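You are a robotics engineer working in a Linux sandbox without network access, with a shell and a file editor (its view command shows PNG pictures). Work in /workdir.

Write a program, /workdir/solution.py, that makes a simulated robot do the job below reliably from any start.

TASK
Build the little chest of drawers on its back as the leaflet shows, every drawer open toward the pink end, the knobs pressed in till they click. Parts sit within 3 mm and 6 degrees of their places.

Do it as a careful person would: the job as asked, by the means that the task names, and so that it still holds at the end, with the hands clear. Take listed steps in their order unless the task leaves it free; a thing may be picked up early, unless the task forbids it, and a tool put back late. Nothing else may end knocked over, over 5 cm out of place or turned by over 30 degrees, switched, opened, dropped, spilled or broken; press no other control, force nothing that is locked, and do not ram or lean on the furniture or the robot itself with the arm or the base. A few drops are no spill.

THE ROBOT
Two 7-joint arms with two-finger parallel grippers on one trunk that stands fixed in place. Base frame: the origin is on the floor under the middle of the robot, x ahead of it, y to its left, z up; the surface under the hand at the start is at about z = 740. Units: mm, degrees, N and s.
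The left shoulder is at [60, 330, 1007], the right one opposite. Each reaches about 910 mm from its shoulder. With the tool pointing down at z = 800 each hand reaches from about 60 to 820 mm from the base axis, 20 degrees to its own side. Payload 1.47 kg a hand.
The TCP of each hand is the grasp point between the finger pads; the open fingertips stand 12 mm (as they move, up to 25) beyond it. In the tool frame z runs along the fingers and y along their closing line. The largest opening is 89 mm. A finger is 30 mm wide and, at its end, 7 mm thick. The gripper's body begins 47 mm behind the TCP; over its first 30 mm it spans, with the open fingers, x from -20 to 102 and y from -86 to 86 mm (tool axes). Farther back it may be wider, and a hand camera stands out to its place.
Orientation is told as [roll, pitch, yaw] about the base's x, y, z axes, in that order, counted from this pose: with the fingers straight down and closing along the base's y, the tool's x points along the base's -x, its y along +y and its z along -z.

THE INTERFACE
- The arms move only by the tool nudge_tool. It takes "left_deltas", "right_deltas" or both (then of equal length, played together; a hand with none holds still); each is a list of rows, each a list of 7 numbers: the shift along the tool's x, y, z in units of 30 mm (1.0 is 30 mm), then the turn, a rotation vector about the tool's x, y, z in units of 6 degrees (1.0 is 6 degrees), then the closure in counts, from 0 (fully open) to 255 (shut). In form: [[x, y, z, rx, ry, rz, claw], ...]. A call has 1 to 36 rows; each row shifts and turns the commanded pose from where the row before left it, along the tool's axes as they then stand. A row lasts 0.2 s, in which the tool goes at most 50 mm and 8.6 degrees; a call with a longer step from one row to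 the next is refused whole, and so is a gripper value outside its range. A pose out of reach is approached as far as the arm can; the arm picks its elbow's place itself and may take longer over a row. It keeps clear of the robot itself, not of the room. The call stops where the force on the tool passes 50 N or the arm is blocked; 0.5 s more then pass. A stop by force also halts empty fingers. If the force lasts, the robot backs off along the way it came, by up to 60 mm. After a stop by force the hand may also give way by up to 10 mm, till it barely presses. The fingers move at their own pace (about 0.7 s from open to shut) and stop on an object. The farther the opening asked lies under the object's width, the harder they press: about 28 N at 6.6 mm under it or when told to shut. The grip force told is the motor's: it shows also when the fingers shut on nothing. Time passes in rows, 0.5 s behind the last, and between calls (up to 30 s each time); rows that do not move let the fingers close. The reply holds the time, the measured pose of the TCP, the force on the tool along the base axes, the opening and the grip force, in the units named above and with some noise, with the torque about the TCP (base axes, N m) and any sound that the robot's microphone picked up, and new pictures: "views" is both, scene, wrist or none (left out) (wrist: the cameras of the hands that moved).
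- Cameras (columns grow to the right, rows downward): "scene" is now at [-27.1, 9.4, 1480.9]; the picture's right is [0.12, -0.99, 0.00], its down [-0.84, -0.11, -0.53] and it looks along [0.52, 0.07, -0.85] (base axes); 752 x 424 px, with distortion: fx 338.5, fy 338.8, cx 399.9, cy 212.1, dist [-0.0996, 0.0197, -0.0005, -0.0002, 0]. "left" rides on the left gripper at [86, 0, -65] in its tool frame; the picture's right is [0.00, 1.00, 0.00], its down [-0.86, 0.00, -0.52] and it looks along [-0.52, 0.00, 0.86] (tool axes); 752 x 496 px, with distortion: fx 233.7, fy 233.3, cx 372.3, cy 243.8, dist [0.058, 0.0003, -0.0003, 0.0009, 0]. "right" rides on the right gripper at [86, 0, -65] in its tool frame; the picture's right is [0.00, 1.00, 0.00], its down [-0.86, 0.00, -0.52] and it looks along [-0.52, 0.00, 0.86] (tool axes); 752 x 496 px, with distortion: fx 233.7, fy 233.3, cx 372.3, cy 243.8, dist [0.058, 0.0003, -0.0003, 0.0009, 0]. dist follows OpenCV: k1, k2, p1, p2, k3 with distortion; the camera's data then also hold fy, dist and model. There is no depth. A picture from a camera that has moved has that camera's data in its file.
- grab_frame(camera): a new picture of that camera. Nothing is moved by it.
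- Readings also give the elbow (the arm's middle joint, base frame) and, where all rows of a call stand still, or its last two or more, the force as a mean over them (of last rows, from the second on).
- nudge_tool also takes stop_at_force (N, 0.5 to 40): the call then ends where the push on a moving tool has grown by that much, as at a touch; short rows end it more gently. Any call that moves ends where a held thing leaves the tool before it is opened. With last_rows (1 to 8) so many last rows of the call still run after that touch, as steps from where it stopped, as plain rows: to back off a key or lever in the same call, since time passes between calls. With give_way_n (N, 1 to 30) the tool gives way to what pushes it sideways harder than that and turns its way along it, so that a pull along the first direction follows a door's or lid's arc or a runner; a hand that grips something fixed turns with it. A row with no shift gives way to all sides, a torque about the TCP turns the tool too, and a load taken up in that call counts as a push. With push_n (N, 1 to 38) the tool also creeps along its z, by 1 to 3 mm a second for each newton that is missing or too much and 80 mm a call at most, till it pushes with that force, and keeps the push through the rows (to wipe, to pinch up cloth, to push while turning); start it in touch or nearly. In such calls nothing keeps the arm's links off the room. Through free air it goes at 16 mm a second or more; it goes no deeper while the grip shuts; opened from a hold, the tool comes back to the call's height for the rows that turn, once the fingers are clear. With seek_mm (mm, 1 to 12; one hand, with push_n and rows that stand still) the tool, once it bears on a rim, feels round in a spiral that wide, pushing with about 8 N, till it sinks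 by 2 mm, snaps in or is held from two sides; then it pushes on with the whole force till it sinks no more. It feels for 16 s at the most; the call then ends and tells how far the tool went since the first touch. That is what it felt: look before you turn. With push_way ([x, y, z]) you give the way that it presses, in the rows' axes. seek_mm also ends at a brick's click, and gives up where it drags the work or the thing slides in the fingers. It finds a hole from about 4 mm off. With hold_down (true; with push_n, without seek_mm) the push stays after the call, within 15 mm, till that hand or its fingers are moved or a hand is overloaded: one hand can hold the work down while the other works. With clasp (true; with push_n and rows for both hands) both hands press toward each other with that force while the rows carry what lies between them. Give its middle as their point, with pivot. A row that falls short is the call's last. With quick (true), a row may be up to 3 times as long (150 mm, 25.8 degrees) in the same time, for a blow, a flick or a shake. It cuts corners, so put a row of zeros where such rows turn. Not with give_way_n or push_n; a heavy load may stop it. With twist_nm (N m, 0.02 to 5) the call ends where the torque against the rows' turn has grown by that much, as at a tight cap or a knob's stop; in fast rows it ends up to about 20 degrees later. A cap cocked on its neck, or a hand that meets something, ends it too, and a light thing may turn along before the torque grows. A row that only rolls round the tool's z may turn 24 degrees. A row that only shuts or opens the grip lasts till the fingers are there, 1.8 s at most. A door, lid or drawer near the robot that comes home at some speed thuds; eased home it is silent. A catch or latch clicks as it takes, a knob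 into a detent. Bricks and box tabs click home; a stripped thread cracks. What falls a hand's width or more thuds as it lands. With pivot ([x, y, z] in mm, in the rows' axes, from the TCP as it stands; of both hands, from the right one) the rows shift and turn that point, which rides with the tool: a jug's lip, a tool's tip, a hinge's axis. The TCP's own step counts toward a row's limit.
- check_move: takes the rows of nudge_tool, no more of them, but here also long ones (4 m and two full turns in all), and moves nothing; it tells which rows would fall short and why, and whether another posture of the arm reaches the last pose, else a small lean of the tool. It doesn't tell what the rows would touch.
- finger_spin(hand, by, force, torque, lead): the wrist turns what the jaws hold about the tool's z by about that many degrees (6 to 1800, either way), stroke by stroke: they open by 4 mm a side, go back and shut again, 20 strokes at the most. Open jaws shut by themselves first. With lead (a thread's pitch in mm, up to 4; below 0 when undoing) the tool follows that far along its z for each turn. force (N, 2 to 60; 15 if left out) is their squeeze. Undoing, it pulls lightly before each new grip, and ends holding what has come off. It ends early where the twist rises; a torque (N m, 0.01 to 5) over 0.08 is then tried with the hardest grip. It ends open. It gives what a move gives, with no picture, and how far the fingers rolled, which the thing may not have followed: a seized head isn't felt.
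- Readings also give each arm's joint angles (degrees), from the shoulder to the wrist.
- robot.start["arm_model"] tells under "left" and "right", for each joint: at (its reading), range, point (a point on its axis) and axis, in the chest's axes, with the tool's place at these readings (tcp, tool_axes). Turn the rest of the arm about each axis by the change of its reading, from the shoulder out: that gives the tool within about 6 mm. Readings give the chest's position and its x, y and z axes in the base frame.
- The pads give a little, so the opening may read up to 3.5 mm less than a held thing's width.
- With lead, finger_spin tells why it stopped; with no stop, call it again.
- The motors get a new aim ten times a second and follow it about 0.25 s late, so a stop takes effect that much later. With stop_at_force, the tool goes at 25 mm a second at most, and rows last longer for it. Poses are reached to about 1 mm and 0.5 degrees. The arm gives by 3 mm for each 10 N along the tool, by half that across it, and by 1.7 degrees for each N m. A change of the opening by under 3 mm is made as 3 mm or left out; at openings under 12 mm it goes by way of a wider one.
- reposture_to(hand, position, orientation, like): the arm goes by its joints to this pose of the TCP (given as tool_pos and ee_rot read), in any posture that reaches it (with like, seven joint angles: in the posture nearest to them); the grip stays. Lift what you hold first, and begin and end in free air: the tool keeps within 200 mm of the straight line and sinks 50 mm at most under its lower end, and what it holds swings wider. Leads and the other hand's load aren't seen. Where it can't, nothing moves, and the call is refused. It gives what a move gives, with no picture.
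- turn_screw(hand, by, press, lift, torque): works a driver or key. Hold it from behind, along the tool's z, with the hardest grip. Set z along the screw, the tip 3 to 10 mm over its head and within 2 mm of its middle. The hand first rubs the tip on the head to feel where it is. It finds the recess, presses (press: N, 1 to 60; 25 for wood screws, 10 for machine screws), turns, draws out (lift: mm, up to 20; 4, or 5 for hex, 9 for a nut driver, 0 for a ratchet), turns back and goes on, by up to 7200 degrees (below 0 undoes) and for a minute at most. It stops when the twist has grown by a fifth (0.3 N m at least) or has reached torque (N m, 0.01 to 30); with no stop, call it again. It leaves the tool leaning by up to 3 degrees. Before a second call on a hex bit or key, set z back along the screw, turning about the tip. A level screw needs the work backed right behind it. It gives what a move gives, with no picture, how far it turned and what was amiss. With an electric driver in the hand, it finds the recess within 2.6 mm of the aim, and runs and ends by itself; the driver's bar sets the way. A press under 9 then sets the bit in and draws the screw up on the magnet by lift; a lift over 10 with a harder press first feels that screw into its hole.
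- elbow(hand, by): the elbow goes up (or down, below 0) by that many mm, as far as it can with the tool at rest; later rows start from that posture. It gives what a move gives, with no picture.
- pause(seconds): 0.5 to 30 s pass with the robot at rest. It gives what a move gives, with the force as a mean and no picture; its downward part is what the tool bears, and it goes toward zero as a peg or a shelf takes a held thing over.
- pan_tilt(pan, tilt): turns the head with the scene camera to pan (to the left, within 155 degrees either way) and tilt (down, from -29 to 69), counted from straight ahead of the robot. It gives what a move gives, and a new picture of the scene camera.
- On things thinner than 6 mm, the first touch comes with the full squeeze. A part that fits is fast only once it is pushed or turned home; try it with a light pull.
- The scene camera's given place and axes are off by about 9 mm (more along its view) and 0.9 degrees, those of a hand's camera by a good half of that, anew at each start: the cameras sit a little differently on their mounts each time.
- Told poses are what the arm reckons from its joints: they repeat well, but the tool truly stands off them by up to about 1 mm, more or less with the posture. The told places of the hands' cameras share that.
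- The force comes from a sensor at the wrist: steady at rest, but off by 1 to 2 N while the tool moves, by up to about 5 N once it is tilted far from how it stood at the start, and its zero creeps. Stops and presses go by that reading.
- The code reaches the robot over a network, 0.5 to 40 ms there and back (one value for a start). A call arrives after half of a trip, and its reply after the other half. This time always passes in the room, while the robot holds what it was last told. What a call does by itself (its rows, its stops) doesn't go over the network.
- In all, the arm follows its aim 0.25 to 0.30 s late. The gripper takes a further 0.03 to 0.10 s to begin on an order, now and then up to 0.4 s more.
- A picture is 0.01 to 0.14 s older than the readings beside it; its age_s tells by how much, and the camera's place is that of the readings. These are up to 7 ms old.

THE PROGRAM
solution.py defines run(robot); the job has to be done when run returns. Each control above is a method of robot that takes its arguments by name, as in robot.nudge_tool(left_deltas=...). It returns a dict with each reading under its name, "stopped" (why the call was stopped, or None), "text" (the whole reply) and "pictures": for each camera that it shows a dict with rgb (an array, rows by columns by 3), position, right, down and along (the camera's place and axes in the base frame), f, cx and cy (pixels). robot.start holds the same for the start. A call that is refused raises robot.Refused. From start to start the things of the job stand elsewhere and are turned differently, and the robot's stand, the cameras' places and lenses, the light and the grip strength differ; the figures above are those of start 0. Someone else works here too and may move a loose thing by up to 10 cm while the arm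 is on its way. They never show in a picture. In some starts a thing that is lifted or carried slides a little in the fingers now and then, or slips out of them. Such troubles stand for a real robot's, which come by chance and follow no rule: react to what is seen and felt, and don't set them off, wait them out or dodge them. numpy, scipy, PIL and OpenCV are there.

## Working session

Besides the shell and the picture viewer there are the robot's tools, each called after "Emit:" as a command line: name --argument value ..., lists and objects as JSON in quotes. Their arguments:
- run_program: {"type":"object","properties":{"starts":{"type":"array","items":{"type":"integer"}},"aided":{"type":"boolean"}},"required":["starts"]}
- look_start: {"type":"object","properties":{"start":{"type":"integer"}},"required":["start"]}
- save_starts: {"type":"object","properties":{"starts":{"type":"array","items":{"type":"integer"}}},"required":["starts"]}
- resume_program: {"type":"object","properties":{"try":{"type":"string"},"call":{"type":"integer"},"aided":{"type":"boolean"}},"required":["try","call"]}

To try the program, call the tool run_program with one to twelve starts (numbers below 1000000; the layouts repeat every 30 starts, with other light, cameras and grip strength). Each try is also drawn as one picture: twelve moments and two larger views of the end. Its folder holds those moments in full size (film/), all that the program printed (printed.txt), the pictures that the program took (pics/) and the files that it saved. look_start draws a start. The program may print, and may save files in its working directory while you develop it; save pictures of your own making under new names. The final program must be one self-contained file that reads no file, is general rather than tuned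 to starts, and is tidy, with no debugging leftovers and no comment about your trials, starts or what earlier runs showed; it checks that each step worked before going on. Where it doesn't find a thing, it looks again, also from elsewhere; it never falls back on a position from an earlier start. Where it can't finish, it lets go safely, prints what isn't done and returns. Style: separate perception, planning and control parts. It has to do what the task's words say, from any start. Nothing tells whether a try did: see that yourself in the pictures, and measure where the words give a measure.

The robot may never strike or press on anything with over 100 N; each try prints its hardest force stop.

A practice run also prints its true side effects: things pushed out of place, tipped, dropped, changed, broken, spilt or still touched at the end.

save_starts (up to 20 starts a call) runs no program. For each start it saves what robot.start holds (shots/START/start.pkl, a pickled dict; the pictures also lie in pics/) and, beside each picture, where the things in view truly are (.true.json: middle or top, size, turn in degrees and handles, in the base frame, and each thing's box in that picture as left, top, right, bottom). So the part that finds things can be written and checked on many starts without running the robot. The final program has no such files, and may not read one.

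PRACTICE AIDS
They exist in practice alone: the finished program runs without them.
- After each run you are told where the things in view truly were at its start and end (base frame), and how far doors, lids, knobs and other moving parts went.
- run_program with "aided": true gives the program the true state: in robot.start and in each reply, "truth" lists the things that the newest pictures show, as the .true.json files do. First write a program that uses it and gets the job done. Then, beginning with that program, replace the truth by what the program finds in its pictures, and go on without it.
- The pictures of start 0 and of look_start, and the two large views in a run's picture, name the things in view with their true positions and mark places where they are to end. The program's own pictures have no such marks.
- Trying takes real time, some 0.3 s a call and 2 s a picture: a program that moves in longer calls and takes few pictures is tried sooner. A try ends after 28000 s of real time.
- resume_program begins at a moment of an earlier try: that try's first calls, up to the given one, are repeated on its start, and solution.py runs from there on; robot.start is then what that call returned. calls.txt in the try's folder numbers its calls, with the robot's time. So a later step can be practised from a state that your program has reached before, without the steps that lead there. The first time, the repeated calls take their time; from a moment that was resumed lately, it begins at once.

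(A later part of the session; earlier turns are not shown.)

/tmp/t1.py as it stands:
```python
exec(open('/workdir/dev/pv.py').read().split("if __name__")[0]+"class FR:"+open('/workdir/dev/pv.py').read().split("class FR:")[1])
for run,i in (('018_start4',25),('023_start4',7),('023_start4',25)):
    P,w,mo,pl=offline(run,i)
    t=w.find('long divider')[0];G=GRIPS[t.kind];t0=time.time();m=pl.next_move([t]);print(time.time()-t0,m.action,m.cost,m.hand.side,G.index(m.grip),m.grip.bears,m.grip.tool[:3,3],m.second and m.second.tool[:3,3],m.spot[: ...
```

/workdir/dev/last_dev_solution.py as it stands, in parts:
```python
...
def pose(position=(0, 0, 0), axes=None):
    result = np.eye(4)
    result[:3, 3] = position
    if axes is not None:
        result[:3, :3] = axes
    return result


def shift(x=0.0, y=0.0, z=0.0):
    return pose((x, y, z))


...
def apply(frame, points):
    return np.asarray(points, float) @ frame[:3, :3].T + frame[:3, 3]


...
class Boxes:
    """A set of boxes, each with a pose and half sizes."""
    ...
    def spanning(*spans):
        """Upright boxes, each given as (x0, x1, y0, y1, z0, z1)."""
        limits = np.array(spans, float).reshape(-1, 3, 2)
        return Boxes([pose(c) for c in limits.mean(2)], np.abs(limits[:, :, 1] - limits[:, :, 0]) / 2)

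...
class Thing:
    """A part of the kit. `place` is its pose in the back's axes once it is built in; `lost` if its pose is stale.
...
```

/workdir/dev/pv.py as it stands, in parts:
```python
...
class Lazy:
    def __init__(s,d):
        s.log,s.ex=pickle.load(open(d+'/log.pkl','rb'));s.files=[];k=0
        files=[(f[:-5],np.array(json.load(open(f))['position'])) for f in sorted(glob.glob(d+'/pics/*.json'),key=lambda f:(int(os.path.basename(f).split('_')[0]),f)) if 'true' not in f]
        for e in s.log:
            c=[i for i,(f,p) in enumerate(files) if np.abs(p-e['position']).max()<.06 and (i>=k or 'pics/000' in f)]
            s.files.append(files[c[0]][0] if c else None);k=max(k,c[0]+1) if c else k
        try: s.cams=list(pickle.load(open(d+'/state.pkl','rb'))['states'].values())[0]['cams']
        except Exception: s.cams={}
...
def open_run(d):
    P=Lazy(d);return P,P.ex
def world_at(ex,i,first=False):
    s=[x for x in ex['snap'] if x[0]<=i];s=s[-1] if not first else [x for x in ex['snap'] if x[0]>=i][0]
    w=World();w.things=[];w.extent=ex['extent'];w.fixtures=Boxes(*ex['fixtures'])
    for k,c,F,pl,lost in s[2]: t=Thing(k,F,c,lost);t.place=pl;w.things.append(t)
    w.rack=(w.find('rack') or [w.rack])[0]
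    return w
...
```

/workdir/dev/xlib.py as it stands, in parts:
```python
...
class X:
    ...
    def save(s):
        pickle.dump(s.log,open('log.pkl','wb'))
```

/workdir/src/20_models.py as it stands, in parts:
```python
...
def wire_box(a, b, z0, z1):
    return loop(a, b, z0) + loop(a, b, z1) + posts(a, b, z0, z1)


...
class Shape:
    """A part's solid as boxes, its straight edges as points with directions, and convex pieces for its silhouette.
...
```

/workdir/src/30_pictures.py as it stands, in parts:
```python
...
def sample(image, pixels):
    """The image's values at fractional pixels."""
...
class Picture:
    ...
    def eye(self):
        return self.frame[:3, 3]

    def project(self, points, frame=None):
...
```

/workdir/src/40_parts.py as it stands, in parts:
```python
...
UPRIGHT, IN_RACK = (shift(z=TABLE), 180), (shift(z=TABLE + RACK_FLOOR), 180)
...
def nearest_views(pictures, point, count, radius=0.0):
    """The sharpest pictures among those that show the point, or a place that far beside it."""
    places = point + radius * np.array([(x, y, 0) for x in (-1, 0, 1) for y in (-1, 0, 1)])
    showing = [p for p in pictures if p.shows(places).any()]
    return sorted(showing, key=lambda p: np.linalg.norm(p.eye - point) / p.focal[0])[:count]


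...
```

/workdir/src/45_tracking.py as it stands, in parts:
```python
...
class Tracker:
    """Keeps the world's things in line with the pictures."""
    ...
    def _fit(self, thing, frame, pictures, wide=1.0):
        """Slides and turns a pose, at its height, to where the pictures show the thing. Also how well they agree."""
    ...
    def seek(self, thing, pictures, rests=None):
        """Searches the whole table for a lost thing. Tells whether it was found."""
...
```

```bash
cd /workdir; cat src/60_move_planning.py
```

```text
# ======================================================================================
# Planning: grips, the places in the chest, and which hand takes what where
# ======================================================================================

HOVER = 60.0     # a hand arrives this far before a grip


class Grip:
    """The tool's pose in a part's axes, the width between the pads, and the opening to go in with.

    `short` is how far over its seat the part has to be let go; None if the grip only serves to move it about.
    If it `bears`, the fingertips press on what the part lies on, or they would ride over its thin edges."""

    def __init__(self, tool, width, opening, cost=0.0, short=None, bears=False):
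        self.tool, self.width, self.opening, self.cost, self.short, self.bears = tool, width, opening, cost, short, bears


def pinch(point, yaw, width, depth, lean=0.0):
    """The tool's pose when the fingertips reach that deep past a point."""
    return tool_down(*point, yaw) @ turn(y=lean) @ shift(z=depth - fingertip(width))


def centred(held, meant):
    """A part's pose in the tool's axes once the pads have shut on it: they square it and push it to their middle."""
    slip = held @ inverse(meant)
    squared = turn(y=rotation_vector(slip)[1]) @ meant
    return shift(*(apply(slip, (0, 0, 15)) - apply(squared @ inverse(meant), (0, 0, 15))) * (1, 0, 1)) @ squared


def sleeve_grips():
    for quarter, along, yaw in itertools.product((0, 90, 180, 270), (0, -28, 28), (0, 180)):
        point = along, 60.0 if quarter % 180 else 65.6, DEPTH
        yield Grip(turn(z=quarter) @ pinch(point, yaw, 4.9, 24), 4.9, 26, abs(along) / 20, 0)


def divider_grips(places):
    """From above by its faces, at the given places or else near an end."""
    for along, yaw in itertools.product((*places, -39, 39), (0, 180)):
        yield Grip(pinch((along, 0, DEPTH), yaw, 3, 17), 3, 22, 0 if along in places else 0.9, 0)


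def drawer_grips():
    """From above by its sides; or by its bottom and the rim of its open side, where the sides are not free."""
    for yaw, aside, opening in itertools.product((90, -90), (0, -9, 9), (70, 62)):
        yield Grip(pinch((0, aside, DEPTH), yaw, 54, 15), 54, opening, abs(aside) / 9 + (70 - opening) / 8, 17)
    for yaw, aside in itertools.product((0, 180), (-16, 16)):
        yield Grip(pinch((aside, 0, DEPTH), yaw, 38, 15), 38, 48, 5, 17)


def box_grips(shape):
    """Grips from every side across a part's hull: near an end, which leaves the other hand room, or in the middle."""
    for axes in QUARTER_TURNS:
        length, width, height = 2 * np.abs(axes.T) @ shape.half

        def tool(along, depth):
            return pose(shape.middle, axes) @ shift(along, 0, depth - height / 2 - fingertip(width))

        if width < 65:
            for side in (1, -1) if height > 15 else (1, 0, -1):
                yield Grip(tool(side * min(length / 2 - 13, 40), min(15, height + 7)), width, max(width + 12, 22), 1)
            for along in (0, -18, 18, -36, 36) if height < 15 else ():
                yield Grip(tool(along, height), width, width + 6, 3 + (along / 12) ** 2, bears=True)


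def knob_grips():
    """For a knob that lies with its x axis up, or stands on its head. The first two let a level hand build it in."""
    def low_pinch(rest, yaw, width, middle, lean, inset):
        reach = (rest[2, 3] - TABLE - 1 - inset * math.sin(math.radians(abs(lean)))) / math.cos(math.radians(lean))
        corner = shift(np.sign(lean) * (15 - inset), 0, reach - fingertip(width))
        return pose(axes=rest[:3, :3].T) @ tool_down(middle, 0, 0, yaw) @ turn(y=lean) @ corner

    (lying, _), (standing, _) = RESTS["knob"]
    for opening, cost in ((28, 0), (21, 1.5)):
        yield Grip(low_pinch(lying, 0, 14, 0, -7, 23.5), 14, opening, cost, 0)
    for yaw, side in itertools.product((0, 90, 180, 270), (1, -1)):
        width, middle = (22, 6.5) if yaw % 180 else (14, 0)
        for lean, inset in ((2, 15), (12, 4), (28, 5), (42, 4.5)):
            cost = 1 + lean / 20 + (width - 14) / 3
            yield Grip(low_pinch(lying, yaw, width, middle, side * lean, inset), width, width + 8, cost)
        yield Grip(low_pinch(standing, yaw, 14, 0, side * 42, 4.5), 14, 24, 4)


GRIPS = {"sleeve": list(sleeve_grips()), "long divider": list(divider_grips((0,))),
         "cross divider": list(divider_grips((-21, 21))), "drawer": list(drawer_grips()), "knob": list(knob_grips())}
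FITTING = {kind: [grip for grip in grips if grip.short is not None] for kind, grips in GRIPS.items()}
for _kind in ("sleeve", "drawer", *DIVIDERS):
    GRIPS[_kind] += box_grips(SHAPES[_kind])


@functools.lru_cache(maxsize=None)
def go_together(first, second):
    """Whether one hand can come for a part with the second grip, and the other then leave it from the first."""
    if first.tool[:3, 2] @ second.tool[:3, 2] > 0.5:
        return False
    giver, taker = hand_shape(round(first.opening)), hand_shape(round(second.opening))
    between = [inverse(backed(first.tool, a)) @ backed(second.tool, b) for a, b in ((0, 0), (0, 30), (30, 0))]
    return all(giver.boxes.distance(apply(frame, taker.skin)).min() > 9 for frame in between)


def rests_for_relay(thing):
    """How a part can be left on the table, over its origin. A knob that stands on its head is left to topple."""
    if thing.kind == "knob" and thing.pose[2, 2] < -0.8:
        return [shift(z=TABLE + 12) @ turn(x, y) @ turn(x=180) for x, y in ((65, 0), (-65, 0), (0, 65), (0, -65))]
    return [RESTS[thing.kind][0][0]]


def as_held(thing, grip):
    """A part's pose about its middle when the hand that has it points straight down."""
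    return pose(axes=HAND_DOWN @ grip.tool[:3, :3].T) @ pose(-thing.shape.middle)


def touches(thing):
    """Ways to set the shut fingertips on a part, as grips: on its highest points, as they would slip on a slope."""
    skin = thing.skin
    top = skin[skin[:, 2] > skin[:, 2].max() - 2.5]
    for yaw in range(0, 360, 45):
        tool = tool_down(*top[:, :2].mean(0), top[:, 2].max() + fingertip(0), yaw)
        yield Grip(inverse(thing.pose) @ tool, 0, 0)


class Move:
    """What a hand does with a thing and a grip; `action` is one of these:

    "build in" at the `place` of the chest, "set down" at the `spot`, "drag" along the table to the `spot`,
    or "hand over" at the `spot` in the air, where the other hand takes it with the `second` grip."""

    def __init__(self, action, cost, thing, hand, grip, place=None, spot=None, second=None):
        self.action, self.cost, self.thing, self.hand, self.grip = action, cost, thing, hand, grip
        self.place, self.spot, self.second = place, spot, second
        self.watched = False     # whether the other hand's camera has the part in view


class MovePlanner:
    """Chooses the next move."""

    def __init__(self, world, motion):
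        self.world, self.motion = world, motion
        self._stances = {}

    def _stance_cost(self, hand, first, last, opening):
        """The cost of the arm's posture for going from one pose to the other; poses within a few mm share it."""
        key = hand.side, tuple(np.round(np.r_[first[:3], last[:3]] / (0.05, 0.05, 0.05, 5)).ravel())
        if key not in self._stances:
            self._stances[key] = self.motion.stance(hand, [first, last], opening)[1]
        return self._stances[key]

    def _takes(self, thing, frame, grips, hands=None, daring=False):
        """The cost of each hand and grip that can take the thing from that pose, or leave it there.

        The clutter is known only roughly, and errs on the large side: if `daring`, fingers may feel their way into it."""
        costs = {}
        for grip in grips:
            tool = frame @ grip.tool
            if tool[2, 2] > -0.5:
                continue
            tools, cost = [backed(tool, 3.5 * grip.bears), backed(tool, 25)], grip.cost + 6 * thing.missed.count(grip)
            room = self.motion.room_for_hand(tools, grip.opening, [thing])
            if daring and room <= 1:
                cost += 10 - max(room, -20) / 2 + 6 * len(thing.missed)
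                room = self.motion.room_for_hand(tools, grip.opening, [thing], clutter=False)
            for hand in (hands or self.motion.hands) if room > 1 else ():
                more = self._stance_cost(hand, backed(tool, HOVER), tool, grip.opening) + (max(7 - room, 0) / 3) ** 2
                if more < math.inf:
                    costs[hand, grip] = cost + more
        return costs

    def _build_cost(self, thing, hand, grip, place):
        tool = raised(self.world.seat(place) @ grip.tool, grip.short)
        skip = [thing] + (self.world.chest if thing.kind != "knob" else [])
        room = self.motion.room_for_hand([tool], grip.width + 8, skip)
        if room < 2:
            return math.inf
        return self._stance_cost(hand, raised(tool, ENTRY[thing.kind] + 40), tool, grip.width) + (max(4 - room, 0) / 1.5) ** 2

    def _knob_outlook(self, thing, places):
        """For each free hole: the least cost of the holes that are left once it has its knob."""
        holes = sorted({tuple(place[:2, 3]) for place in places})
        grip, ways = FITTING["knob"][0], {hole: [] for hole in holes}
        knobs = {hole: thing.shape.skin + self.world.seat(shift(*hole, places[0][2, 3]))[:3, 3] for hole in holes}
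        for place in places:
            cost = min(self._build_cost(thing, hand, grip, place) for hand in self.motion.hands)
            fingers = hand_shape(grip.width + 8).boxes.moved(self.world.seat(place) @ grip.tool)
            barred_by = {hole for hole in holes if fingers.distance(knobs[hole]).min() < 4}
            ways[tuple(place[:2, 3])].append((min(cost, 50), barred_by))

        @functools.lru_cache(maxsize=None)
        def rest(filled):
            return min((min([cost for cost, barred_by in ways[hole] if not barred_by & filled] + [50])
                        + rest(filled | {hole}) for hole in holes if hole not in filled), default=0)

        return {hole: rest(frozenset([hole])) for hole in holes}

    def _builder(self, thing):
        """A function that gives the cost and the best place for building the part in with a hand and a grip."""
        places = self.world.places_for(thing)
        outlook = self._knob_outlook(thing, places) if thing.kind == "knob" else {}
        least = min(outlook.values(), default=0)

        @functools.lru_cache(maxsize=None)
        def best(hand, grip):
            options = [(self._build_cost(thing, hand, grip, place) + outlook.get(tuple(place[:2, 3]), 0) - least, place)
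                       for place in (places if grip.short is not None else ())]
            return min(options, key=lambda option: option[0], default=(math.inf, None))

        return best

    def _spots(self, thing):
        """Points of clear table that both hands reach, the best first."""
        points = Grid(25.0).at(TABLE + 5).reshape(-1, 3)
        radius = np.linalg.norm(thing.shape.half[:2])
        points = points[self.world.on_table(points, radius + 60)]
        room = self.world.distance(points, self.world.solids([thing], coarse=True)) - radius
        reach = np.max([np.linalg.norm((points - hand.arm.shoulder)[:, :2], axis=1) for hand in self.motion.hands], 0)
        merit = np.minimum(room, 60) - np.maximum(reach - 600, 0) / 3 - 1000 * (room < 12)
        for _ in range(8):
            point = points[merit.argmax()]
            if merit.max() > -500:
                yield point * (1, 1, 0)
            merit[np.linalg.norm(points - point, axis=1) < 55] = -1000

    def _relay(self, thing, builder, takes):
        """The best move to a spot of the table from which the thing can be built in; None if there is none."""
        if thing.kind in DIVIDERS:
            return self._perch(thing, takes)
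        takes = sorted(takes.items(), key=lambda take: take[1])[:6]
        fitting = [grip for grip in FITTING[thing.kind] if grip.cost < 1]
        rests, best = rests_for_relay(thing), None
        for rank, point in enumerate(self._spots(thing) if takes else ()):
            for rest, yaw in itertools.product(rests, range(0, 360, 45)):
                spot = flat_pose(*point, yaw) @ rest
                onward = 0 if len(rests) > 1 else min((cost + builder(*key)[0] for key, cost in
                                                       self._takes(thing, spot, fitting).items()), default=math.inf)
                for (hand, grip), cost in takes:
                    cost += 5 + onward + rank / 2
                    if cost < (best.cost if best else math.inf):
                        cost += self._takes(thing, spot, [grip], [hand]).get((hand, grip), math.inf)
                        if cost < (best.cost if best else math.inf):
                            best = Move("set down", cost, thing, hand, grip, spot=spot)
            if best and best.cost < takes[0][1] + 9 + 2 * rank:
                break
        return best

    def _perch(self, thing, takes):
        """The best move that lays a board over a corner of the chest, where the fingers can reach well past its edges."""
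        deep, moves = [grip for grip in GRIPS[thing.kind] if grip.width == DEPTH and not grip.bears], []
        for (hand, grip), cost in sorted((take for take in takes.items() if take[0][1].bears), key=lambda take: take[1])[:3]:
            for x, y, yaw in itertools.product((1, -1), (1, -1), (0, 180)):
                corner = self.world.base.pose @ flat_pose(48 * x, 54 * y, DEPTH + 1.5, yaw - 45 * x * y)
                spot = corner @ as_held(thing, grip)
                more = self._takes(thing, spot, [grip], [hand]).get((hand, grip), math.inf)
                more += min(self._takes(thing, spot, deep, [hand]).values(), default=math.inf)
                moves.append(Move("set down", cost + more + np.linalg.norm(corner[:3, 3] - thing.middle) / 100 + 13,
                                  thing, hand, grip, spot=spot))
        return self._cheapest(moves)

    def _meeting(self, thing, giver, first, second):
        """The cost and the pose in the air at which a part can pass from one grip to the other."""
        taker, ways = self.motion.other(giver), (first.tool[:3, 2], second.tool[:3, 2])
        across = unit(ways[0] - ways[1])
        down = unit(ways[0] + ways[1]) if ways[0] @ ways[1] > -0.9 else -first.tool[:3, 0]
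        toward = unit(taker.arm.shoulder - giver.arm.shoulder)
        axes = np.array([toward, -UP, np.cross(toward, -UP)]).T @ np.array([across, down, np.cross(across, down)])
        best = math.inf, None
        for pitch, yaw, depth, y, height in itertools.product((0, -35, 30, -70), (0, 30, -30), (130, 190), (0, 100, -100), (130, 200)):
            frame = flat_pose(self.world.extent[0] + depth, y, TABLE + height, yaw) @ turn(y=pitch) @ pose(axes=axes)
            frame, cost = frame @ pose(-thing.shape.middle), height / 200
            for hand, grip in ((giver, first), (taker, second)):
                tool = frame @ grip.tool
                if cost < best[0]:
                    cost += self._stance_cost(hand, backed(tool, HOVER), tool, grip.opening)
                    cost += math.inf if self.motion.room_for_hand([tool], grip.opening, [thing]) < 25 else 0
            if cost < best[0] and self.motion.room_for(thing.shape, frame, [thing]) > 25:
                best = cost, frame
            if best[0] < 2.5:
                break
        return best

    def _handover(self, thing, builder, takes):
        """The best move that passes the thing to the other hand, to be built in or passed back; None if there is none."""
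        def passes(giver, first, grips):
            return [(builder(self.motion.other(giver), second)[0] + second.cost, second)
                    for second in grips if go_together(first, second)]

        options, fitting = [], [grip for grip in FITTING[thing.kind] if grip.cost < 1]
        for (hand, grip), cost in sorted(takes.items(), key=lambda take: take[1])[:6] if thing.kind != "knob" else ():
            for more, second in passes(hand, grip, GRIPS[thing.kind]):
                back = min((rest for rest, _ in passes(self.motion.other(hand), second, fitting)), default=math.inf)
                options.append((cost + 7 + 16 * grip.bears + min(more, back + second.cost + 7), hand, grip, second))
        best = None
        for cost, hand, grip, second in sorted(options, key=lambda option: option[0])[:12]:
            if cost + 2 < (best.cost if best else math.inf):
                more, spot = self._meeting(thing, hand, grip, second)
                if cost + more < (best.cost if best else math.inf):
                    best = Move("hand over", cost + more, thing, hand, grip, spot=spot, second=second)
        return best

    def _drag(self, thing):
        """The best move that slides the thing to where it can be gripped, on what bears it or on the table; or None."""
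        motion, options, solids = self.motion, [], self.world.solids([thing])
        under = np.array([(*(thing.middle[:2] + (x, y)), thing.skin[:, 2].min() - 3) for x in (-12, 12) for y in (-12, 12)])
        least = min(motion.room_for(thing.shape, raised(thing.pose, 1), [thing]), 3) - 1
        for yaw in range(0, 360, 30):
            for length in range(10, 161, 10):
                way = turn(z=yaw) @ shift(x=length) @ turn(z=-yaw)
                if motion.room_for(thing.shape, raised(way @ thing.pose, 1), [thing]) < least or not \
                        self.world.on_table(apply(way, thing.skin), 25).all():
                    break
                resting = levelled(way @ thing.pose, thing.shape, anyhow=True)
                room = motion.room_for(thing.shape, raised(resting, 1), [thing])
                if solids.distance(apply(way, under)).max() < 0:
                    options.append((length / 40, way, way @ thing.pose))
                elif room > 5:
                    options.append((length / 40 + max(28 - room, 0) / 3, way, resting))
        moves = []
        for cost, way, resting in sorted(options, key=lambda option: option[0])[:50]:
            cost += 6 + min(self._takes(thing, resting, GRIPS[thing.kind]).values(), default=math.inf)
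            for grip in touches(thing) if cost < math.inf else ():
                tools = [thing.pose @ grip.tool, way @ thing.pose @ grip.tool]
                room = motion.room_for_hand([raised(tool, 1) for tool in tools], grip.opening, [thing])
                for hand in motion.hands if room > 1 else ():
                    more = self._stance_cost(hand, raised(tools[0], HOVER), tools[1], grip.opening) + max(8 - room, 0) / 2
                    moves.append(Move("drag", cost + more, thing, hand, grip, spot=way @ thing.pose))
            if any(move.cost < 12 for move in moves):
                break
        return self._cheapest(moves)

    def _make_room(self, thing):
        """The best move that takes a loose part next to the thing out of the way; None if there is none."""
        moves = []
        for other in self.world.loose("drawer", "knob"):
            distance = other.shape.hull.moved(other.pose).distance(thing.skin).min()
            if other is not thing and not other.lost and distance < 30:
                move = self._relay(other, self._builder(other), self._takes(other, other.pose, GRIPS[other.kind]))
                other.lost = True
                afterwards = min(self._takes(thing, thing.pose, GRIPS[thing.kind]).values(), default=math.inf)
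                other.lost = False
                if move:
                    move.cost += min(afterwards, 15) + distance / 10 + 3 * other.troubles
                    moves.append(move)
        return self._cheapest(moves)

    @staticmethod
    def _cheapest(moves):
        return min((move for move in moves if move and move.cost < math.inf), key=lambda move: move.cost, default=None)

    def next_move(self, things):
        """The best move for one of these parts: straight into the chest if one can go there. None if there is none."""
        self._stances = {key: cost for key, cost in self._stances.items() if cost < math.inf}
        builders, moves = {}, []
        for thing in things:
            builder = builders[str(thing)] = builders.get(str(thing)) or self._builder(thing)
            for (hand, grip), cost in self._takes(thing, thing.pose, FITTING[thing.kind], daring=True).items():
                more, place = builder(hand, grip)
                moves.append(Move("build in", cost + more, thing, hand, grip, place=place))
        for thing in things:
            best = self._cheapest(moves)
            if best is None or best.cost > (9 if best.place is not None else 20):
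                takes = self._takes(thing, thing.pose, GRIPS[thing.kind], daring=True)
                ways = [way(thing, builders[str(thing)], takes) for way in (self._relay, self._handover)]
                if not any(ways) or min(takes.values()) > (16 if thing.kind == "knob" else 10):
                    ways.append(self._drag(thing) or self._make_room(thing))
                moves += ways
        return self._cheapest(moves)

    def onward(self, thing, hand, grip):
        """The best move for a part that is in the hand; None if there is none."""
        builder = self._builder(thing)
        cost, place = builder(hand, grip)
        if cost < math.inf:
            return Move("build in", cost, thing, hand, grip, place=place)
        return self._cheapest(way(thing, builder, {(hand, grip): 0}) for way in (self._relay, self._handover))

    def putting_away(self, thing, hand, grip):
        """A move that leaves a held part on clear table, about as it is held; None if there is none."""
        for point, yaw in itertools.product(self._spots(thing), range(0, 360, 45)):
            spot = flat_pose(*point, yaw) @ as_held(thing, grip)
            lowest = min(apply(spot, thing.shape.skin)[:, 2].min(),
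                         apply(spot @ grip.tool, hand_shape(round(grip.opening)).skin)[:, 2].min())
            if self._takes(thing, raised(spot, TABLE - lowest), [grip], [hand]):
                return Move("set down", 0, thing, hand, grip, spot=raised(spot, TABLE - lowest))
        return None
```

```bash
cd /workdir; cat src/70_control.py src/35_room.py; sed -n 1,110p src/40_parts.py
```

```text
# ======================================================================================
# Control: the robot and its hands
# ======================================================================================


class Failed(Exception):
    """A step did not work out; the message says how."""


class Refused(Failed):
    """The robot refused a call, and nothing moved."""


class Rig:
    """The robot, with its latest readings and the sounds that it has heard."""

    def __init__(self, robot):
        self.robot, self.readings = robot, dict(robot.start)
        self.head, self.sounds = Camera(), []
        self.hands = [Hand(self, "left"), Hand(self, "right")]

    def call(self, control, **arguments):
        try:
            reply = getattr(self.robot, control)(**arguments)
        except self.robot.Refused as refusal:
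            raise Refused(f"{control} was refused: {refusal}") from refusal
        self.readings.update(reply)
        self.sounds += re.findall(r"^heard: (.*)", reply.get("text", ""), re.MULTILINE)
        for hand in self.hands:
            if hand.load is not None:
                hand.load.pose = hand.tool @ hand.grip
        return reply

    @property
    def clicked(self):
        return any("snap" in sound or "click" in sound for sound in self.sounds)

    def screens(self, but=None):
        """Boxes round the arms and hands, which hide what lies behind them."""
        boxes = Boxes()
        for hand in self.hands:
            if hand is not but:
                balls = hand.arm.body(hand.joints)[1][0]
                boxes += Boxes([pose(b) for b in balls], np.tile(ARM_BALLS[:, 4:], 3))
                boxes += hand_shape(round(hand.opening)).boxes.moved(hand.tool).grown(10)
        return boxes

    def first_pictures(self):
        pictures = self.robot.start["pictures"]
        return [Picture(pictures["scene"], self.head, screens=self.screens())] + [
            hand.picture(pictures[hand.side]) for hand in self.hands]

    def overview(self, pan=None, tilt=None):
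        """A picture of the scene camera, after turning the head if that is asked."""
        reply = self.call("grab_frame", camera="scene") if pan is None else self.call("pan_tilt", pan=pan, tilt=tilt)
        return Picture(reply["pictures"]["scene"], self.head, screens=self.screens())


class Hand:
    """One arm with its gripper and camera. `aim` is the commanded pose, `grip` the load's pose in the tool's axes."""

    def __init__(self, rig, side):
        self.rig, self.side = rig, side
        chest = pose(rig.readings["chest position"], np.array(rig.readings["chest axes"]).T)
        self.arm = Arm(rig.readings["arm_model"][side], chest)
        self.camera = Camera()
        self.aim = self.tool
        self.claw = 0.0
        self.load = self.grip = None

    def _reading(self, name):
        return np.array(self.rig.readings[f"{self.side}_{name}"], float)

    @property
    def tool(self):
        axes = Rotation.from_euler("xyz", self._reading("ee_rot"), degrees=True).as_matrix()
        return pose(self._reading("tool_pos"), axes @ HAND_DOWN)

    @property
    def joints(self):
        return self._reading("joint angles")

    @property
    def opening(self):
        return float(self._reading("opening"))

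    @property
    def force(self):
        return self._reading("force")

    @property
    def cargo(self):
        return None if self.load is None else (self.load, self.grip)

    def height_over(self, frame):
        return self.tool[2, 3] - frame[2, 3]

    def _play(self, rows, **options):
        rows = [[float(v) for v in row] + [float(self.claw)] for row in rows]
        reply = self.rig.call("nudge_tool", **{f"{self.side}_deltas": rows}, **options)
        if reply["stopped"]:
            self.aim = self.tool
        return reply

    def move(self, *targets, step=25.0, rest=0, **options):
        """Goes straight from pose to pose. Gives the reason if it was stopped on the way."""
        rows, frames = [], [self.aim]
        for target in targets:
            start = frames[-1]
            way, swing = target[:3, 3] - start[:3, 3], rotation_vector(inverse(start) @ target)
            count = max(1, math.ceil(np.linalg.norm(way) / step), math.ceil(np.linalg.norm(swing) / 6))
            for k in range(1, count + 1):
                rows.append([*(way @ frames[-1][:3, :3] / count / 30), *(swing / count / 6)])
                frames.append(pose(start[:3, 3] + way * k / count, start[:3, :3] @ rotation(swing * k / count)))
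        rows += [[0] * 6] * rest
        for first in range(0, len(rows), 36):
            stopped = self._play(rows[first:first + 36], **options)["stopped"]
            if stopped:
                self.aim = self._aim_after_stop(stopped, frames)
                return stopped
        self.aim = frames[-1]
        return None

    def go(self, target, **options):
        """A move through free air."""
        stopped = self.move(target, **options)
        if stopped:
            raise Failed(f"the {self.side} hand was stopped: {stopped}")

    def corrected(self, target):
        """The aim that turns the tool as the target is turned, given how it now stands off its aim."""
        return rigid(pose(target[:3, 3], (target @ inverse(self.tool) @ self.aim)[:3, :3]))

    def hold(self, thing, grip):
        self.load, self.grip, thing.pose = thing, rigid(grip), self.tool @ rigid(grip)

    def _aim_after_stop(self, reason, frames):
        tool = self.tool
        if "row's line" not in reason:
            return tool
        options = []
        for start, end in zip(frames, frames[1:]):
            way = end[:3, 3] - start[:3, 3]
            share = np.clip((tool[:3, 3] - start[:3, 3]) @ way / max(way @ way, 1e-9), 0, 1)
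            options.append(pose(start[:3, 3] + share * way, end[:3, :3]))
        return min(options, key=lambda frame: gap(frame, tool)[0])

    def press(self, force, rows=3, along=np.zeros(3), **options):
        """Creeps down until it pushes with that force, and keeps the push while it slides along."""
        count, down = math.ceil(np.linalg.norm(along) / 2), [float(v) for v in -self.aim[2, :3]]
        steps = [[0] * 6] * rows + [[*(along @ self.aim[:3, :3] / count / 30), 0, 0, 0] for _ in range(count)]
        for first in range(0, len(steps), 36):
            if self._play(steps[first:first + 36], push_n=force, push_way=down, **options)["stopped"]:
                break
        self.aim = self.tool if options or count else raised(self.aim, self.height_over(self.aim))

    def set_opening(self, opening):
        self.claw = float(np.clip(255 * (1 - opening / WIDEST), 0, 255))
        self._play([[0] * 6])

    def reposture(self, joints, target=None):
        target = self.arm.body(joints)[0][0] if target is None else target
        angles = roll_pitch_yaw(target[:3, :3] @ HAND_DOWN)
        reply = self.rig.call("reposture_to", hand=self.side, position=[float(v) for v in target[:3, 3]],
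                              orientation=[float(v) for v in angles], like=[float(v) for v in joints])
        self.aim = self.tool if reply["stopped"] else target
        return reply["stopped"]

    def picture(self, data):
        own = (finger_boxes(self.opening) + PALM).grown(1.0).moved(self.tool)
        return Picture(data, self.camera, self.tool, own + self.rig.screens(but=self))

    def look(self):
        """A picture of the hand's camera, taken with the arm at rest."""
        pictures = self._play([[0] * 6], views="wrist")["pictures"]
        return self.picture(pictures.get(self.side) or self.rig.call("grab_frame", camera=self.side)["pictures"][self.side])

# ======================================================================================
# Perception: the room
# ======================================================================================

LEAFLET_LEAN, LEAFLET_LENGTH = 24.0, 300.0
CLUTTER_HEIGHT = 42.0


class Grid:
    """Square cells over the table, indexed [x, y]."""

    def __init__(self, cell, x=(160.0, 1000.0), y=(-640.0, 680.0)):
        self.cell, self.origin = cell, np.array([x[0], y[0]])
        self.xs, self.ys = np.arange(x[0], x[1] + cell / 2, cell), np.arange(y[0], y[1] + cell / 2, cell)

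    @staticmethod
    def around(centre, reach, cell):
        reach = math.ceil(reach / cell) * cell
        return Grid(cell, (centre[0] - reach, centre[0] + reach), (centre[1] - reach, centre[1] + reach))

    def at(self, height):
        return np.stack([*np.meshgrid(self.xs, self.ys, indexing="ij"), np.full((len(self.xs), len(self.ys)), height)], -1)


def tally(pictures, points, paints, boxes):
    """For each point: in how many pictures it has one of the paints, and how many have it in open view."""
    results = [p.witness(points, paints, p.open_pixels(boxes)) for p in pictures]
    return np.sum(results, 0)


def measure_room(pictures):
    """The table's extent (x0, x1, y0, y1), and boxes for the walls and the leaflets that stand on it."""
    grid = Grid(4.0)
    points = grid.at(TABLE)
    bare = ndimage.binary_opening(tally(pictures, points, ["table"], Boxes())[0] > 0.9, np.ones((3, 3)))
    xs, ys = grid.xs[bare.sum(1) > 25], grid.ys[bare.sum(0) > 25]
    if not len(xs) or not len(ys):
        return None, Boxes()
    extent = xs[0], xs[-1], ys[0], ys[-1]
    fixtures = Boxes.spanning((-600, 1500, ys[-1], ys[-1] + 300, 0, 2500), (xs[-1], xs[-1] + 300, -1500, 1500, 0, 2500))
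    paper = (tally(pictures, points, ["white"], Boxes())[0] > 0.9) & ~bare
    paper = ndimage.binary_fill_holes(ndimage.binary_closing(paper, np.ones((3, 3)))) & ~bare
    paper &= (points[..., 0] > xs[0] + 100) & (points[..., 0] < xs[-1] - 20) & (points[..., 1] < ys[-1] - 20)
    labels, count = ndimage.label(ndimage.binary_opening(paper, np.ones((15, 30))))
    for label in range(1, count + 1):
        cells = points[labels == label]
        foot = cells[:, 0].min()
        sides = cells[cells[:, 0] < foot + 40, 1]
        card = Boxes.spanning((0, 400, sides.min() - 5, sides.max() + 5, -100, LEAFLET_LENGTH))
        fixtures += card.moved(shift(foot - 5, 0, TABLE) @ turn(y=LEAFLET_LEAN))
    return extent, fixtures


class Clutter:
    """Whatever else stands on the table, as a field of distances. Space is free where bare table shows through it."""

    def __init__(self, pictures, world):
        self.grid, self.views = Grid(2.0), []
        self.add(pictures, world)

    def add(self, pictures, world):
        """Takes in more pictures; they have to show the things where the world now has them."""
        known = world.solids().grown(2.5)
        self.views += [(p, p.open_pixels(known)) for p in pictures]
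        points = self.grid.at(TABLE)

        def counts(places):
            return np.sum([p.witness(places, ["table"], mask) for p, mask in self.views], 0)

        bare, seen = counts(points)
        filled = (bare < 0.6) & (seen > 0.9) & world.on_table(points) & (world.fixtures.distance(
            points.reshape(-1, 3)).reshape(bare.shape) > 0)
        filled = ndimage.binary_opening(filled, np.ones((3, 3)))
        levels = np.arange(0, CLUTTER_HEIGHT + 30, self.grid.cell)
        solid = np.zeros(filled.shape + levels.shape, bool)
        for k, level in enumerate(levels[levels <= CLUTTER_HEIGHT]):
            if filled.any():
                filled[filled] = counts(points[filled] + level * UP)[0] < 0.6
            solid[:, :, k] = filled
        solid[0, 0, 0] = True
        outside, inside = (ndimage.distance_transform_edt(mask) for mask in (~solid, solid))
        self.field = (self.grid.cell * np.where(solid, 0.5 - inside, outside - 0.5)).astype(np.float32)

    def distance(self, points):
        cells = (points - (*self.grid.origin, TABLE)) / self.grid.cell
        inside = np.clip(cells, 0, np.array(self.field.shape) - 1)
        return (ndimage.map_coordinates(self.field, inside.T, order=1)
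                + np.maximum(cells[:, 2] - inside[:, 2], 0) * self.grid.cell * 0.8)

# ======================================================================================
# Perception: finding the parts, and calibrating the cameras on them
# ======================================================================================

# How each kind of part can rest: its pose over a spot of the table, and the yaw after which it looks the same.
UPRIGHT, IN_RACK = (shift(z=TABLE), 180), (shift(z=TABLE + RACK_FLOOR), 180)
FLAT = shift(z=TABLE + 1.5) @ turn(x=90) @ shift(z=-DEPTH / 2), 180
RESTS = {
    "back": [UPRIGHT],
    "sleeve": [UPRIGHT],
    "long divider": [IN_RACK, FLAT],
    "cross divider": [IN_RACK, FLAT],
    "drawer": [UPRIGHT, (shift(z=TABLE + 19) @ turn(x=90) @ shift(z=-DEPTH / 2), 180),
               (shift(z=TABLE + 27) @ turn(y=90) @ shift(z=-DEPTH / 2), 180)],
    "knob": [(shift(z=TABLE + KNOB_RADIUS) @ turn(y=-90), 360), (shift(z=TABLE + KNOB_TOP) @ turn(x=180), 1)],
}


def paints_of(kind, colour=None):
    return {"back": ["gold"], "sleeve": ["blue", "board"], "drawer": [colour], "strip": ["wood"],
            "knob": ["brass", "mirroring brass", "glinting brass"]}.get(kind, ["board"])


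def nearest_views(pictures, point, count, radius=0.0):
    """The sharpest pictures among those that show the point, or a place that far beside it."""
    places = point + radius * np.array([(x, y, 0) for x in (-1, 0, 1) for y in (-1, 0, 1)])
    showing = [p for p in pictures if p.shows(places).any()]
    return sorted(showing, key=lambda p: np.linalg.norm(p.eye - point) / p.focal[0])[:count]


def match_silhouette(pictures, shape, paints, frame, reach, yaws, others, cell=None):
    """Slides and turns a resting shape until its silhouette best fills the paint. Gives the pose and a score up to 1."""
    middle = apply(frame, shape.middle)
    cell = cell or min(np.linalg.norm(shape.half) / 20, 2.5)
    turned = [pose(middle) @ turn(z=yaw) @ pose(-middle) @ frame for yaw in yaws]
    span = math.ceil(reach / cell)
    total, weight = (np.zeros((len(turned), 2 * span + 1, 2 * span + 1)) for _ in range(2))
    for picture in pictures:
        rays = np.array([apply(f, shape.pieces) for f in turned]) - picture.eye
        if rays[..., 2].max() > -15:
            continue
        shadows = (picture.eye + rays * ((middle[2] - picture.eye[2]) / rays[..., 2:]) - middle)[..., :2] / cell
        size = math.ceil(np.abs(shadows).max()) + 5
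        if size > 130:
            continue
        points = Grid.around(middle, (size + span) * cell - 1e-6, cell).at(middle[2])
        paint, seen = (m.astype(np.float32) for m in picture.witness(points, paints, picture.open_pixels(others)))
        for k, shadow in enumerate(shadows):
            inside = np.zeros((2 * size + 1, 2 * size + 1), np.uint8)
            for piece in shadow:
                hull = cv2.convexHull(np.round((piece[:, ::-1] + size) * 16).astype(np.int32))
                cv2.fillConvexPoly(inside, hull, 1, cv2.LINE_8, 4)
            ring = cv2.dilate(inside, cv2.getStructuringElement(cv2.MORPH_ELLIPSE, (7, 7))) - inside
            inside, ring = np.float32(inside / inside.sum()), np.float32(ring / ring.sum())
            visible = cv2.matchTemplate(seen, inside, cv2.TM_CCORR)
            total[k] += cv2.matchTemplate(paint, 2 * inside - 0.6 * ring, cv2.TM_CCORR) - visible
            weight[k] += visible
    k, i, j = np.unravel_index(total.argmax(), total.shape)
    return shift((i - span) * cell, (j - span) * cell) @ turned[k], total[k, i, j] / max(weight[k, i, j], 0.7)


def likely_spots(pictures, shape, paints, rest, world, others, count):
    """Places on the table where the pictures agree on the paint, the likeliest first."""
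    size = np.sort(np.abs(rest[:3, :3]) @ shape.half)[1] * 2
    grid = Grid(min(size / 4, 6.0))
    points = grid.at(apply(rest, shape.middle)[2])
    paint, seen = tally(pictures, points, paints, others)
    usable = world.on_table(points) & (world.fixtures.distance(points.reshape(-1, 3)).reshape(seen.shape) > 5)
    width, share = max(2, round(0.8 * size / grid.cell)), (paint / (seen + 0.2)) ** 2
    merit = (ndimage.uniform_filter(share, width) - 0.9 * ndimage.uniform_filter(share, 3 * width)) * usable
    spots = []
    while merit.max() > 0.04 and len(spots) < count:
        spots.append(points.reshape(-1, 3)[merit.argmax()])
        merit[np.linalg.norm(points - spots[-1], axis=2) < 0.9 * size] = 0
    return spots


def search(pictures, shape, paints, rests, world, skip, tries):
    """Poses of a shape that rests on the table and is none of the things known, as (score, pose), the best first."""
    others = world.solids(skip).grown(1.5)
    found = []
    for rest, period in rests:
        radius = np.linalg.norm(shape.half)
        yaws = np.arange(0, period, np.clip(240 / radius, 3, 15))
        for spot in likely_spots(pictures, shape, paints[:1], rest, world, others, tries):
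            frame, views = shift(*(spot - apply(rest, shape.middle))) @ rest, nearest_views(pictures, spot, 4)
            frame, score = match_silhouette(views, shape, paints, frame, 0.6 * radius, yaws, others)
            found.append((score, frame))
    return sorted(found, key=lambda f: -f[0])


def rack_spots(pictures, world, others):
    """Places where boards may stand, those nearest to the kit's other parts first."""
    kit = np.mean([t.middle for t in world.things if t.kind in ("back", "sleeve")], 0)
    spots = likely_spots(pictures, SHAPES["sleeve"], ["board"], IN_RACK[0], world, others, 4)
    return sorted(spots, key=lambda spot: np.linalg.norm(spot - kit))


def top_edges(pictures, spot, others, count, reach=120):
    """Boards that stand in the rack near a spot, found by their bright top edges, the plainest first.

    Each is given as its score and pose under each kind's name; the kinds differ in length and notches."""
    points = Grid.around(spot, reach, 1.0).at(TABLE + RACK_FLOOR + DEPTH)
    layers = []
    for picture in pictures:
        paint, seen = picture.witness(points, ["board", "white"], picture.open_pixels(others))
        light = np.log(sample(picture.smooth, picture.project(points)).sum(2) + 6)
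        sharpness = picture.focal[0] / np.linalg.norm(picture.eye - points[reach, reach])
        layers.append((np.dstack([light, cv2.dilate(paint, np.ones((5, 5))), seen]).astype(np.float32), sharpness ** 2))
```

```bash
cd /workdir; cat > /tmp/s2.py <<'EOF'
exec(open('/tmp/t1.py').read().split('\n')[0])
data=[]
for run in sorted(glob.glob('runs/0[23]*_start*')):
    if not os.path.exists(run+'/log.pkl') or run[5:8] not in ('032','026','023'): continue
    try:
        P,ex=open_run(run);w=world_at(ex,14);V=[P[i] for i in range(4,14)]
    except Exception as e: print(run,e);continue
    for p in V: p.camera.correction=P.cams[p.name][0]
    s=Thing('strip',np.eye(4),lost=True);w.things.append(s);tr=Tracker(w)
    ok=tr.seek(s,V,[UPRIGHT])
    out=[]
    for L in (92,94,96,98,100,102,104,106):
      for W,H in ((18,12),):
        s.shape=Shape(Boxes.spanning((-L,L,-W,W,0,H)),wire_box(L,W,0,H))
        f,m=max((tr._fit(s,s.pose@shift(d),V) for d in (-8,0,8)),key=lambda x:x[1]);out.append((round(m,2),L,f))
    print(run,[(m,L) for m,L,_ in out]);m,L,f=max(out,key=lambda x:x[0])
    out=[]
    for W in (16,17,18,19,20):
      for H in (8,10,12,14):
        s.shape=Shape(Boxes.spanning((-L,L,-W,W,0,H)),wire_box(L,W,0,H))
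        out.append((round(tr._fit(s,f,V)[1],2),W,H))
    print(sorted(out)[::-1][:5])
EOF
python3 /tmp/s2.py; cat dev/x_log.py | head -120
```

```text
runs/023_start4 [(0.92, 92), (0.97, 94), (0.97, 96), (0.97, 98), (0.97, 100), (0.98, 102), (0.97, 104), (0.97, 106)]
[(0.98, 18, 12), (0.78, 20, 12), (0.78, 18, 14), (0.73, 19, 12), (0.73, 18, 10)]
runs/026_start6 [(0.76, 92), (0.76, 94), (0.77, 96), (0.76, 98), (0.78, 100), (0.79, 102), (0.79, 104), (0.79, 106)]
[(0.79, 18, 12), (0.66, 18, 14), (0.61, 20, 12), (0.59, 18, 10), (0.58, 16, 12)]
runs/026_start7 [(0.72, 92), (0.75, 94), (0.78, 96), (0.78, 98), (0.77, 100), (0.77, 102), (0.78, 104), (0.79, 106)]
[(0.79, 18, 12), (0.74, 18, 14), (0.7, 16, 12), (0.68, 20, 12), (0.66, 19, 12)]
runs/026_start8 [(0.74, 92), (0.79, 94), (0.78, 96), (0.78, 98), (0.8, 100), (0.8, 102), (0.79, 104), (0.79, 106)]
[(0.8, 18, 12), (0.6, 18, 14), (0.59, 20, 12), (0.59, 18, 10), (0.55, 19, 12)]
runs/032_start0 [(0.54, 92), (0.56, 94), (0.6, 96), (0.61, 98), (0.6, 100), (0.6, 102), (0.6, 104), (0.59, 106)]
[(0.73, 18, 10), (0.65, 18, 14), (0.6, 18, 12), (0.52, 16, 14), (0.51, 19, 12)]
runs/032_start1 [(0.71, 92), (0.78, 94), (0.78, 96), (0.79, 98), (0.79, 100), (0.79, 102), (0.79, 104), (0.79, 106)]
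[(0.8, 18, 14), (0.79, 18, 12), (0.67, 19, 12), (0.67, 18, 10), (0.65, 16, 12)]
runs/032_start2 [(0.73, 92), (0.72, 94), (0.72, 96), (0.69, 98), (0.67, 100), (0.68, 102), (0.68, 104), (0.67, 106)]
[(0.78, 18, 14), (0.73, 18, 12), (0.65, 16, 12), (0.64, 19, 12), (0.62, 20, 14)]

import time as _time, traceback as _tb
_out=open('dev.txt','w');_state={'rig':None,'n':0,'truth':None,'job':None};SNAP=[]
def note(*a):
    r=_state['rig'];_out.write('%4d %4.0fs cpu%4.0f p%-3d '%(_state['n'],r.readings['time_s'] if r else 0,_time.process_time(),len(LOG)-1)+' '.join(str(x) for x in a)+'\n');_out.flush()
def vec(F): return np.r_[F[:3,3],rotation_vector(F)]
def short(s): return None if not s else s[:75]
_call=Rig.call
def call(self,control,**k):
    _state['rig']=self;_state['n']+=1
    try: r=_call(self,control,**k)
    except Failed as e: _state['n']-=1;note('REFUSED',str(e)[25:90],k.get('hand') and self.readings[k['hand']+'_joint angles'],np.round(k.get('like',0)),np.round(k.get('position',0)),np.round(k.get('orientation',0)));raise
    t=r.get('truth')
    if t: _state['truth']=t['things'] if isinstance(t,dict) else t
    h=re.findall(r"^heard: (.*)",r.get('text',''),re.M)
    if h: note('HEARD',h)
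    h=re.findall(r'^(.*(?:leant|struck|rammed|touched|bump).*)$',r.get('text',''),re.M)
    if h: note('LEANT',h)
    if r.get('stopped') and 'as much as was asked' not in r['stopped']: note('STOP',control,r['stopped'][:160])
    return r
Rig.call=call
def terr(thing,F=None):
    F=thing.pose if F is None else F
    try: c=[t for t in truth_things(_state['truth'] or []) if t.kind==thing.kind and t.colour==thing.colour]
    except Exception: return ''
    if not c: return ''
    m=apply(F,thing.shape.middle);t=min(c,key=lambda t:np.linalg.norm(t.middle-m))
    return 'terr %s %.1f'%(m-t.middle,wrap(yaw_of(F)-yaw_of(t.pose),360 if thing.kind=='drawer' else 180) if thing.kind!='knob' else gap(F,t.pose)[1])
def wrapm(cls,name,fmt,before=None):
    f=getattr(cls,name)
    def g(self,*a,**k):
        b=before(self,*a,**k) if before else None
        r=f(self,*a,**k)
        s=fmt(self,r,b,*a,**k)
        if s: note(s)
        return r
    setattr(cls,name,g)
def snap(tag):
    j=_state['job'];SNAP.append((len(LOG)-1,tag,[(t.kind,t.colour,t.pose.copy(),t.place,t.lost) for t in j.world.things]))
_fit0=Tracker._fit
def _fit1(self,*a,**k):
    r=_fit0(self,*a,**k);_state['merit']=r[1];return r
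Tracker._fit=_fit1
wrapm(Tracker,'follow',lambda s,r,b,t,p:(snap('follow'),f'follow {t} {r} m{_state["merit"]:.2f} d{gap(b,t.pose)[0]:.1f}/{gap(b,t.pose)[1]:.1f} {terr(t)} {_state.pop("uneven","")}')[1],lambda s,t,p:t.pose.copy())
wrapm(Tracker,'seek',lambda s,r,b,t,*a:(snap('seek'),f'seek {t} {r} {t.middle} up{t.pose[2,:3]} {terr(t)}')[1])
wrapm(Tracker,'held_pose',lambda s,r,b,t,p,o:(snap('held'),f'held{len(p)} {t} d{vec(shift(z=-15)@inverse(p[0].tool)@r@inverse(b)@p[0].tool@shift(z=15))} {terr(t,r)}')[1],lambda s,t,p,o:t.pose.copy())
wrapm(Tracker,'height_over_seat',lambda s,r,b,t,p:f'height {t} {r}')
def _pl(s,r,b,t,*a):
    if r is None: return 'PLAN none' if t else None
    G=GRIPS[r.thing.kind]
    return f'PLAN {r.action} {r.thing} {r.thing.middle} {r.hand.side} g{G.index(r.grip) if r.grip in G else "-"} c{r.cost:.1f} '+(f'place {r.place[:2,3]} {yaw_of(r.place):.0f}' if r.place is not None else f'spot {r.spot[:3,3]}')+(f' HANDOVER g{G.index(r.second)}' if r.second else '')
wrapm(MovePlanner,'next_move',_pl);wrapm(MovePlanner,'onward',_pl)
_ff=Tracker._fit_freely
def _ff1(self,*a):
    r=_ff(self,*a);_state.setdefault('free',[]).append(round(float(r[1]),2));return r
Tracker._fit_freely=_ff1
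wrapm(Tracker,'seek_anyhow',lambda s,r,b,t,p,n,re:(snap('anyhow'),f'anyhow {t} {r} {t.middle} up{t.pose[2,:3]} {terr(t)} P{[x.index for x in p]} near{n.round()} {_state.pop("free",0)}')[1])
_fu=face_unevenness
def face_unevenness(p,F,side,sc):
    r=_fu(p,F,side,sc)
    if r is not None: _state.setdefault('uneven',set()).add(round(r,3))
    return r
def _mv(s,r,b,*t,**k):
    if 'stop_at_force' in k: return f'  guard {k["stop_at_force"]} {"stop" if r else "free"} err{err(s,t[-1])} F{s.force}'
wrapm(Hand,'move',_mv)
wrapm(Hand,'press',lambda s,r,b,f,**k:f'  press {f} {k} d{s.tool[:3,3]-b} F{s.force}',lambda s,*a,**k:s.tool[:3,3])
wrapm(Hand,'set_opening',lambda s,r,b,o:f'  shut {s.opening} g{s._reading("finger_force")}' if o<b-3 and (o==0 or s._reading('finger_force')>3) else None,lambda s,o:s.opening)
wrapm(Scout,'travel',lambda s,r,b,h,t,*a,**k:f'  at {h.side} {t[:3,3].round()} q{h.joints.round()}' if a else None)
_cal=calibrate_on_holes
def calibrate_on_holes(p,d):
    r=_cal(p,d);note('calibrated',r,[vec(c.correction) for c in dict.fromkeys(x.camera for x in p)]);return r
_F=Failed.__init__
def _Fi(self,m):
    _F(self,m)
    if not isinstance(self,Refused): note('FAILED',m[:200]);snap('failed')
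Failed.__init__=_Fi
_J=Job.__init__
def _Ji(self,robot): _J(self,robot);_state['job']=self
Job.__init__=_Ji
STATES={}
def cams_of(j): return dict(scene=j.rig.head,left=j.rig.hands[0].camera,right=j.rig.hands[1].camera)
def save_state(j):
    w=j.world;m=j.scout.motion
    STATES[_state['n']]=dict(things=[(t.kind,t.colour,t.pose.copy(),t.place,t.lost) for t in w.things],cams={k:(c.correction,c.table_colour) for k,c in cams_of(j).items()},
        hands=[(h.aim,h.claw,m.parking[h]) for h in j.rig.hands],nviews=len(w.clutter.views),readings={k:v for k,v in j.rig.readings.items() if k not in('pictures','truth')})
def plain_views(j):
    names={c:k for k,c in cams_of(j).items()}
    return [(dict(rgb=p.rgb,position=p.told[:3,3],right=p.told[:3,0],down=p.told[:3,1],along=p.told[:3,2],f=p.focal[0],fy=p.focal[1],cx=p.centre[0],cy=p.centre[1],dist=p.dist),names[p.camera],np.packbits(m>0)) for p,m in (j.world.clutter.views if j.world.clutter else [])]
_st=Job._step
def _step(self,*a,**k):
    if all(h.load is None for h in self.rig.hands): save_state(self);note('STATE',_state['n'])
    return _st(self,*a,**k)
Job._step=_step
if 'RESUME' in globals():
    _S=pickle.load(open(f'/workdir/runs/{RESUME[0]}/state.pkl','rb'));_R=_S['states'][RESUME[1]];_state['n']=RESUME[2]
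    _Ri=Rig.__init__
    def _Ri2(self,robot):
        class W:
            start=_R['readings'];Refused=robot.Refused
            def __getattr__(s,k): return getattr(robot,k)
        _Ri(self,W());_state['rig']=self
    Rig.__init__=_Ri2
    def _restore(self):
        j=_state['job'];w=j.world;cams=cams_of(j)
        for t,(k,c,F,pl,lost) in zip(w.things,_R['things']): t.pose,t.place,t.lost=F,pl,lost
        if len(_R['things'])<len(w.things):
            D=[F for k,c,F,pl,lost in _S['states'][min(_S['states'])]['things'] if k in DIVIDERS];w.rack.pose=flat_pose(*np.mean(D,0)[:2,3],TABLE,yaw_of(D[0]));w.rack.lost=False
        w.extent=_S['extent'];w.fixtures=Boxes(*_S['fixtures'])
        for h,(aim,claw,park) in zip(j.rig.hands,_R['hands']): h.aim,h.claw=aim,claw;self.motion.parking[h]=park
        for k,c in cams.items(): c.correction,c.table_colour=_R['cams'][k]
        w.clutter=Clutter.__new__(Clutter);w.clutter.grid=Grid(2.0);w.clutter.views=[]
        for d,k,m in _S['views'][:_R['nviews']]:
            p=Picture.__new__(Picture);_init(p,d,cams[k]);w.clutter.views.append((p,(m if m.ndim>1 else np.unpackbits(m).reshape(p.rgb.shape[:2])).astype(np.float32)))
        if len(_R['things'])<len(w.things):
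            w.clutter.views=[(p,m*(1-p.cover(w.rack.shape.boxes.grown(2.5).moved(w.rack.pose)))) for p,m in w.clutter.views]
        w.clutter.add([],w)
    Scout.survey=_restore
_stage0=Job._stage
def _stage1(self,kind):
    if 'RESUME' in globals() and not self.world.loose(kind) and not _state.get('began'): return True
```

```bash
cd /workdir; cat > /tmp/s3.py <<'EOF'
exec(open('/tmp/t1.py').read().split('\n')[0])
ims=[]
for run in ('runs/023_start4','runs/026_start6','runs/032_start0','runs/032_start2'):
    P,ex=open_run(run);w=world_at(ex,14);V=[P[i] for i in range(4,14)]
    for p in V: p.camera.correction=P.cams[p.name][0]
    s=Thing('strip',np.eye(4),lost=True);w.things.append(s);tr=Tracker(w)
    s.shape=Shape(Boxes.spanning((-100,100,-18,18,0,12)),wire_box(100,18,0,12))
    ok=tr.seek(s,V,[UPRIGHT])
    for p in nearest_views(V,s.middle,2):
        g=np.stack(np.meshgrid(np.arange(-140,140,.25),np.arange(-30,30,.25),[12.]),-1)[:,:,0]
        im=sample(p.rgb.astype(np.float32),p.project(apply(s.pose,g.reshape(-1,3))).reshape(g.shape[0],g.shape[1],2)).astype(np.uint8).copy()
        for x in range(-140,140,10): cv2.line(im,((x+140)*4,0),((x+140)*4,25 if x%50 else 45),(255,0,0),1)
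        ims.append(im[:200])
import PIL.Image;PIL.Image.fromarray(np.vstack(ims)).resize((840,1200)).save('v/a.png')
EOF
python3 /tmp/s3.py
```

```text
(no output)
```

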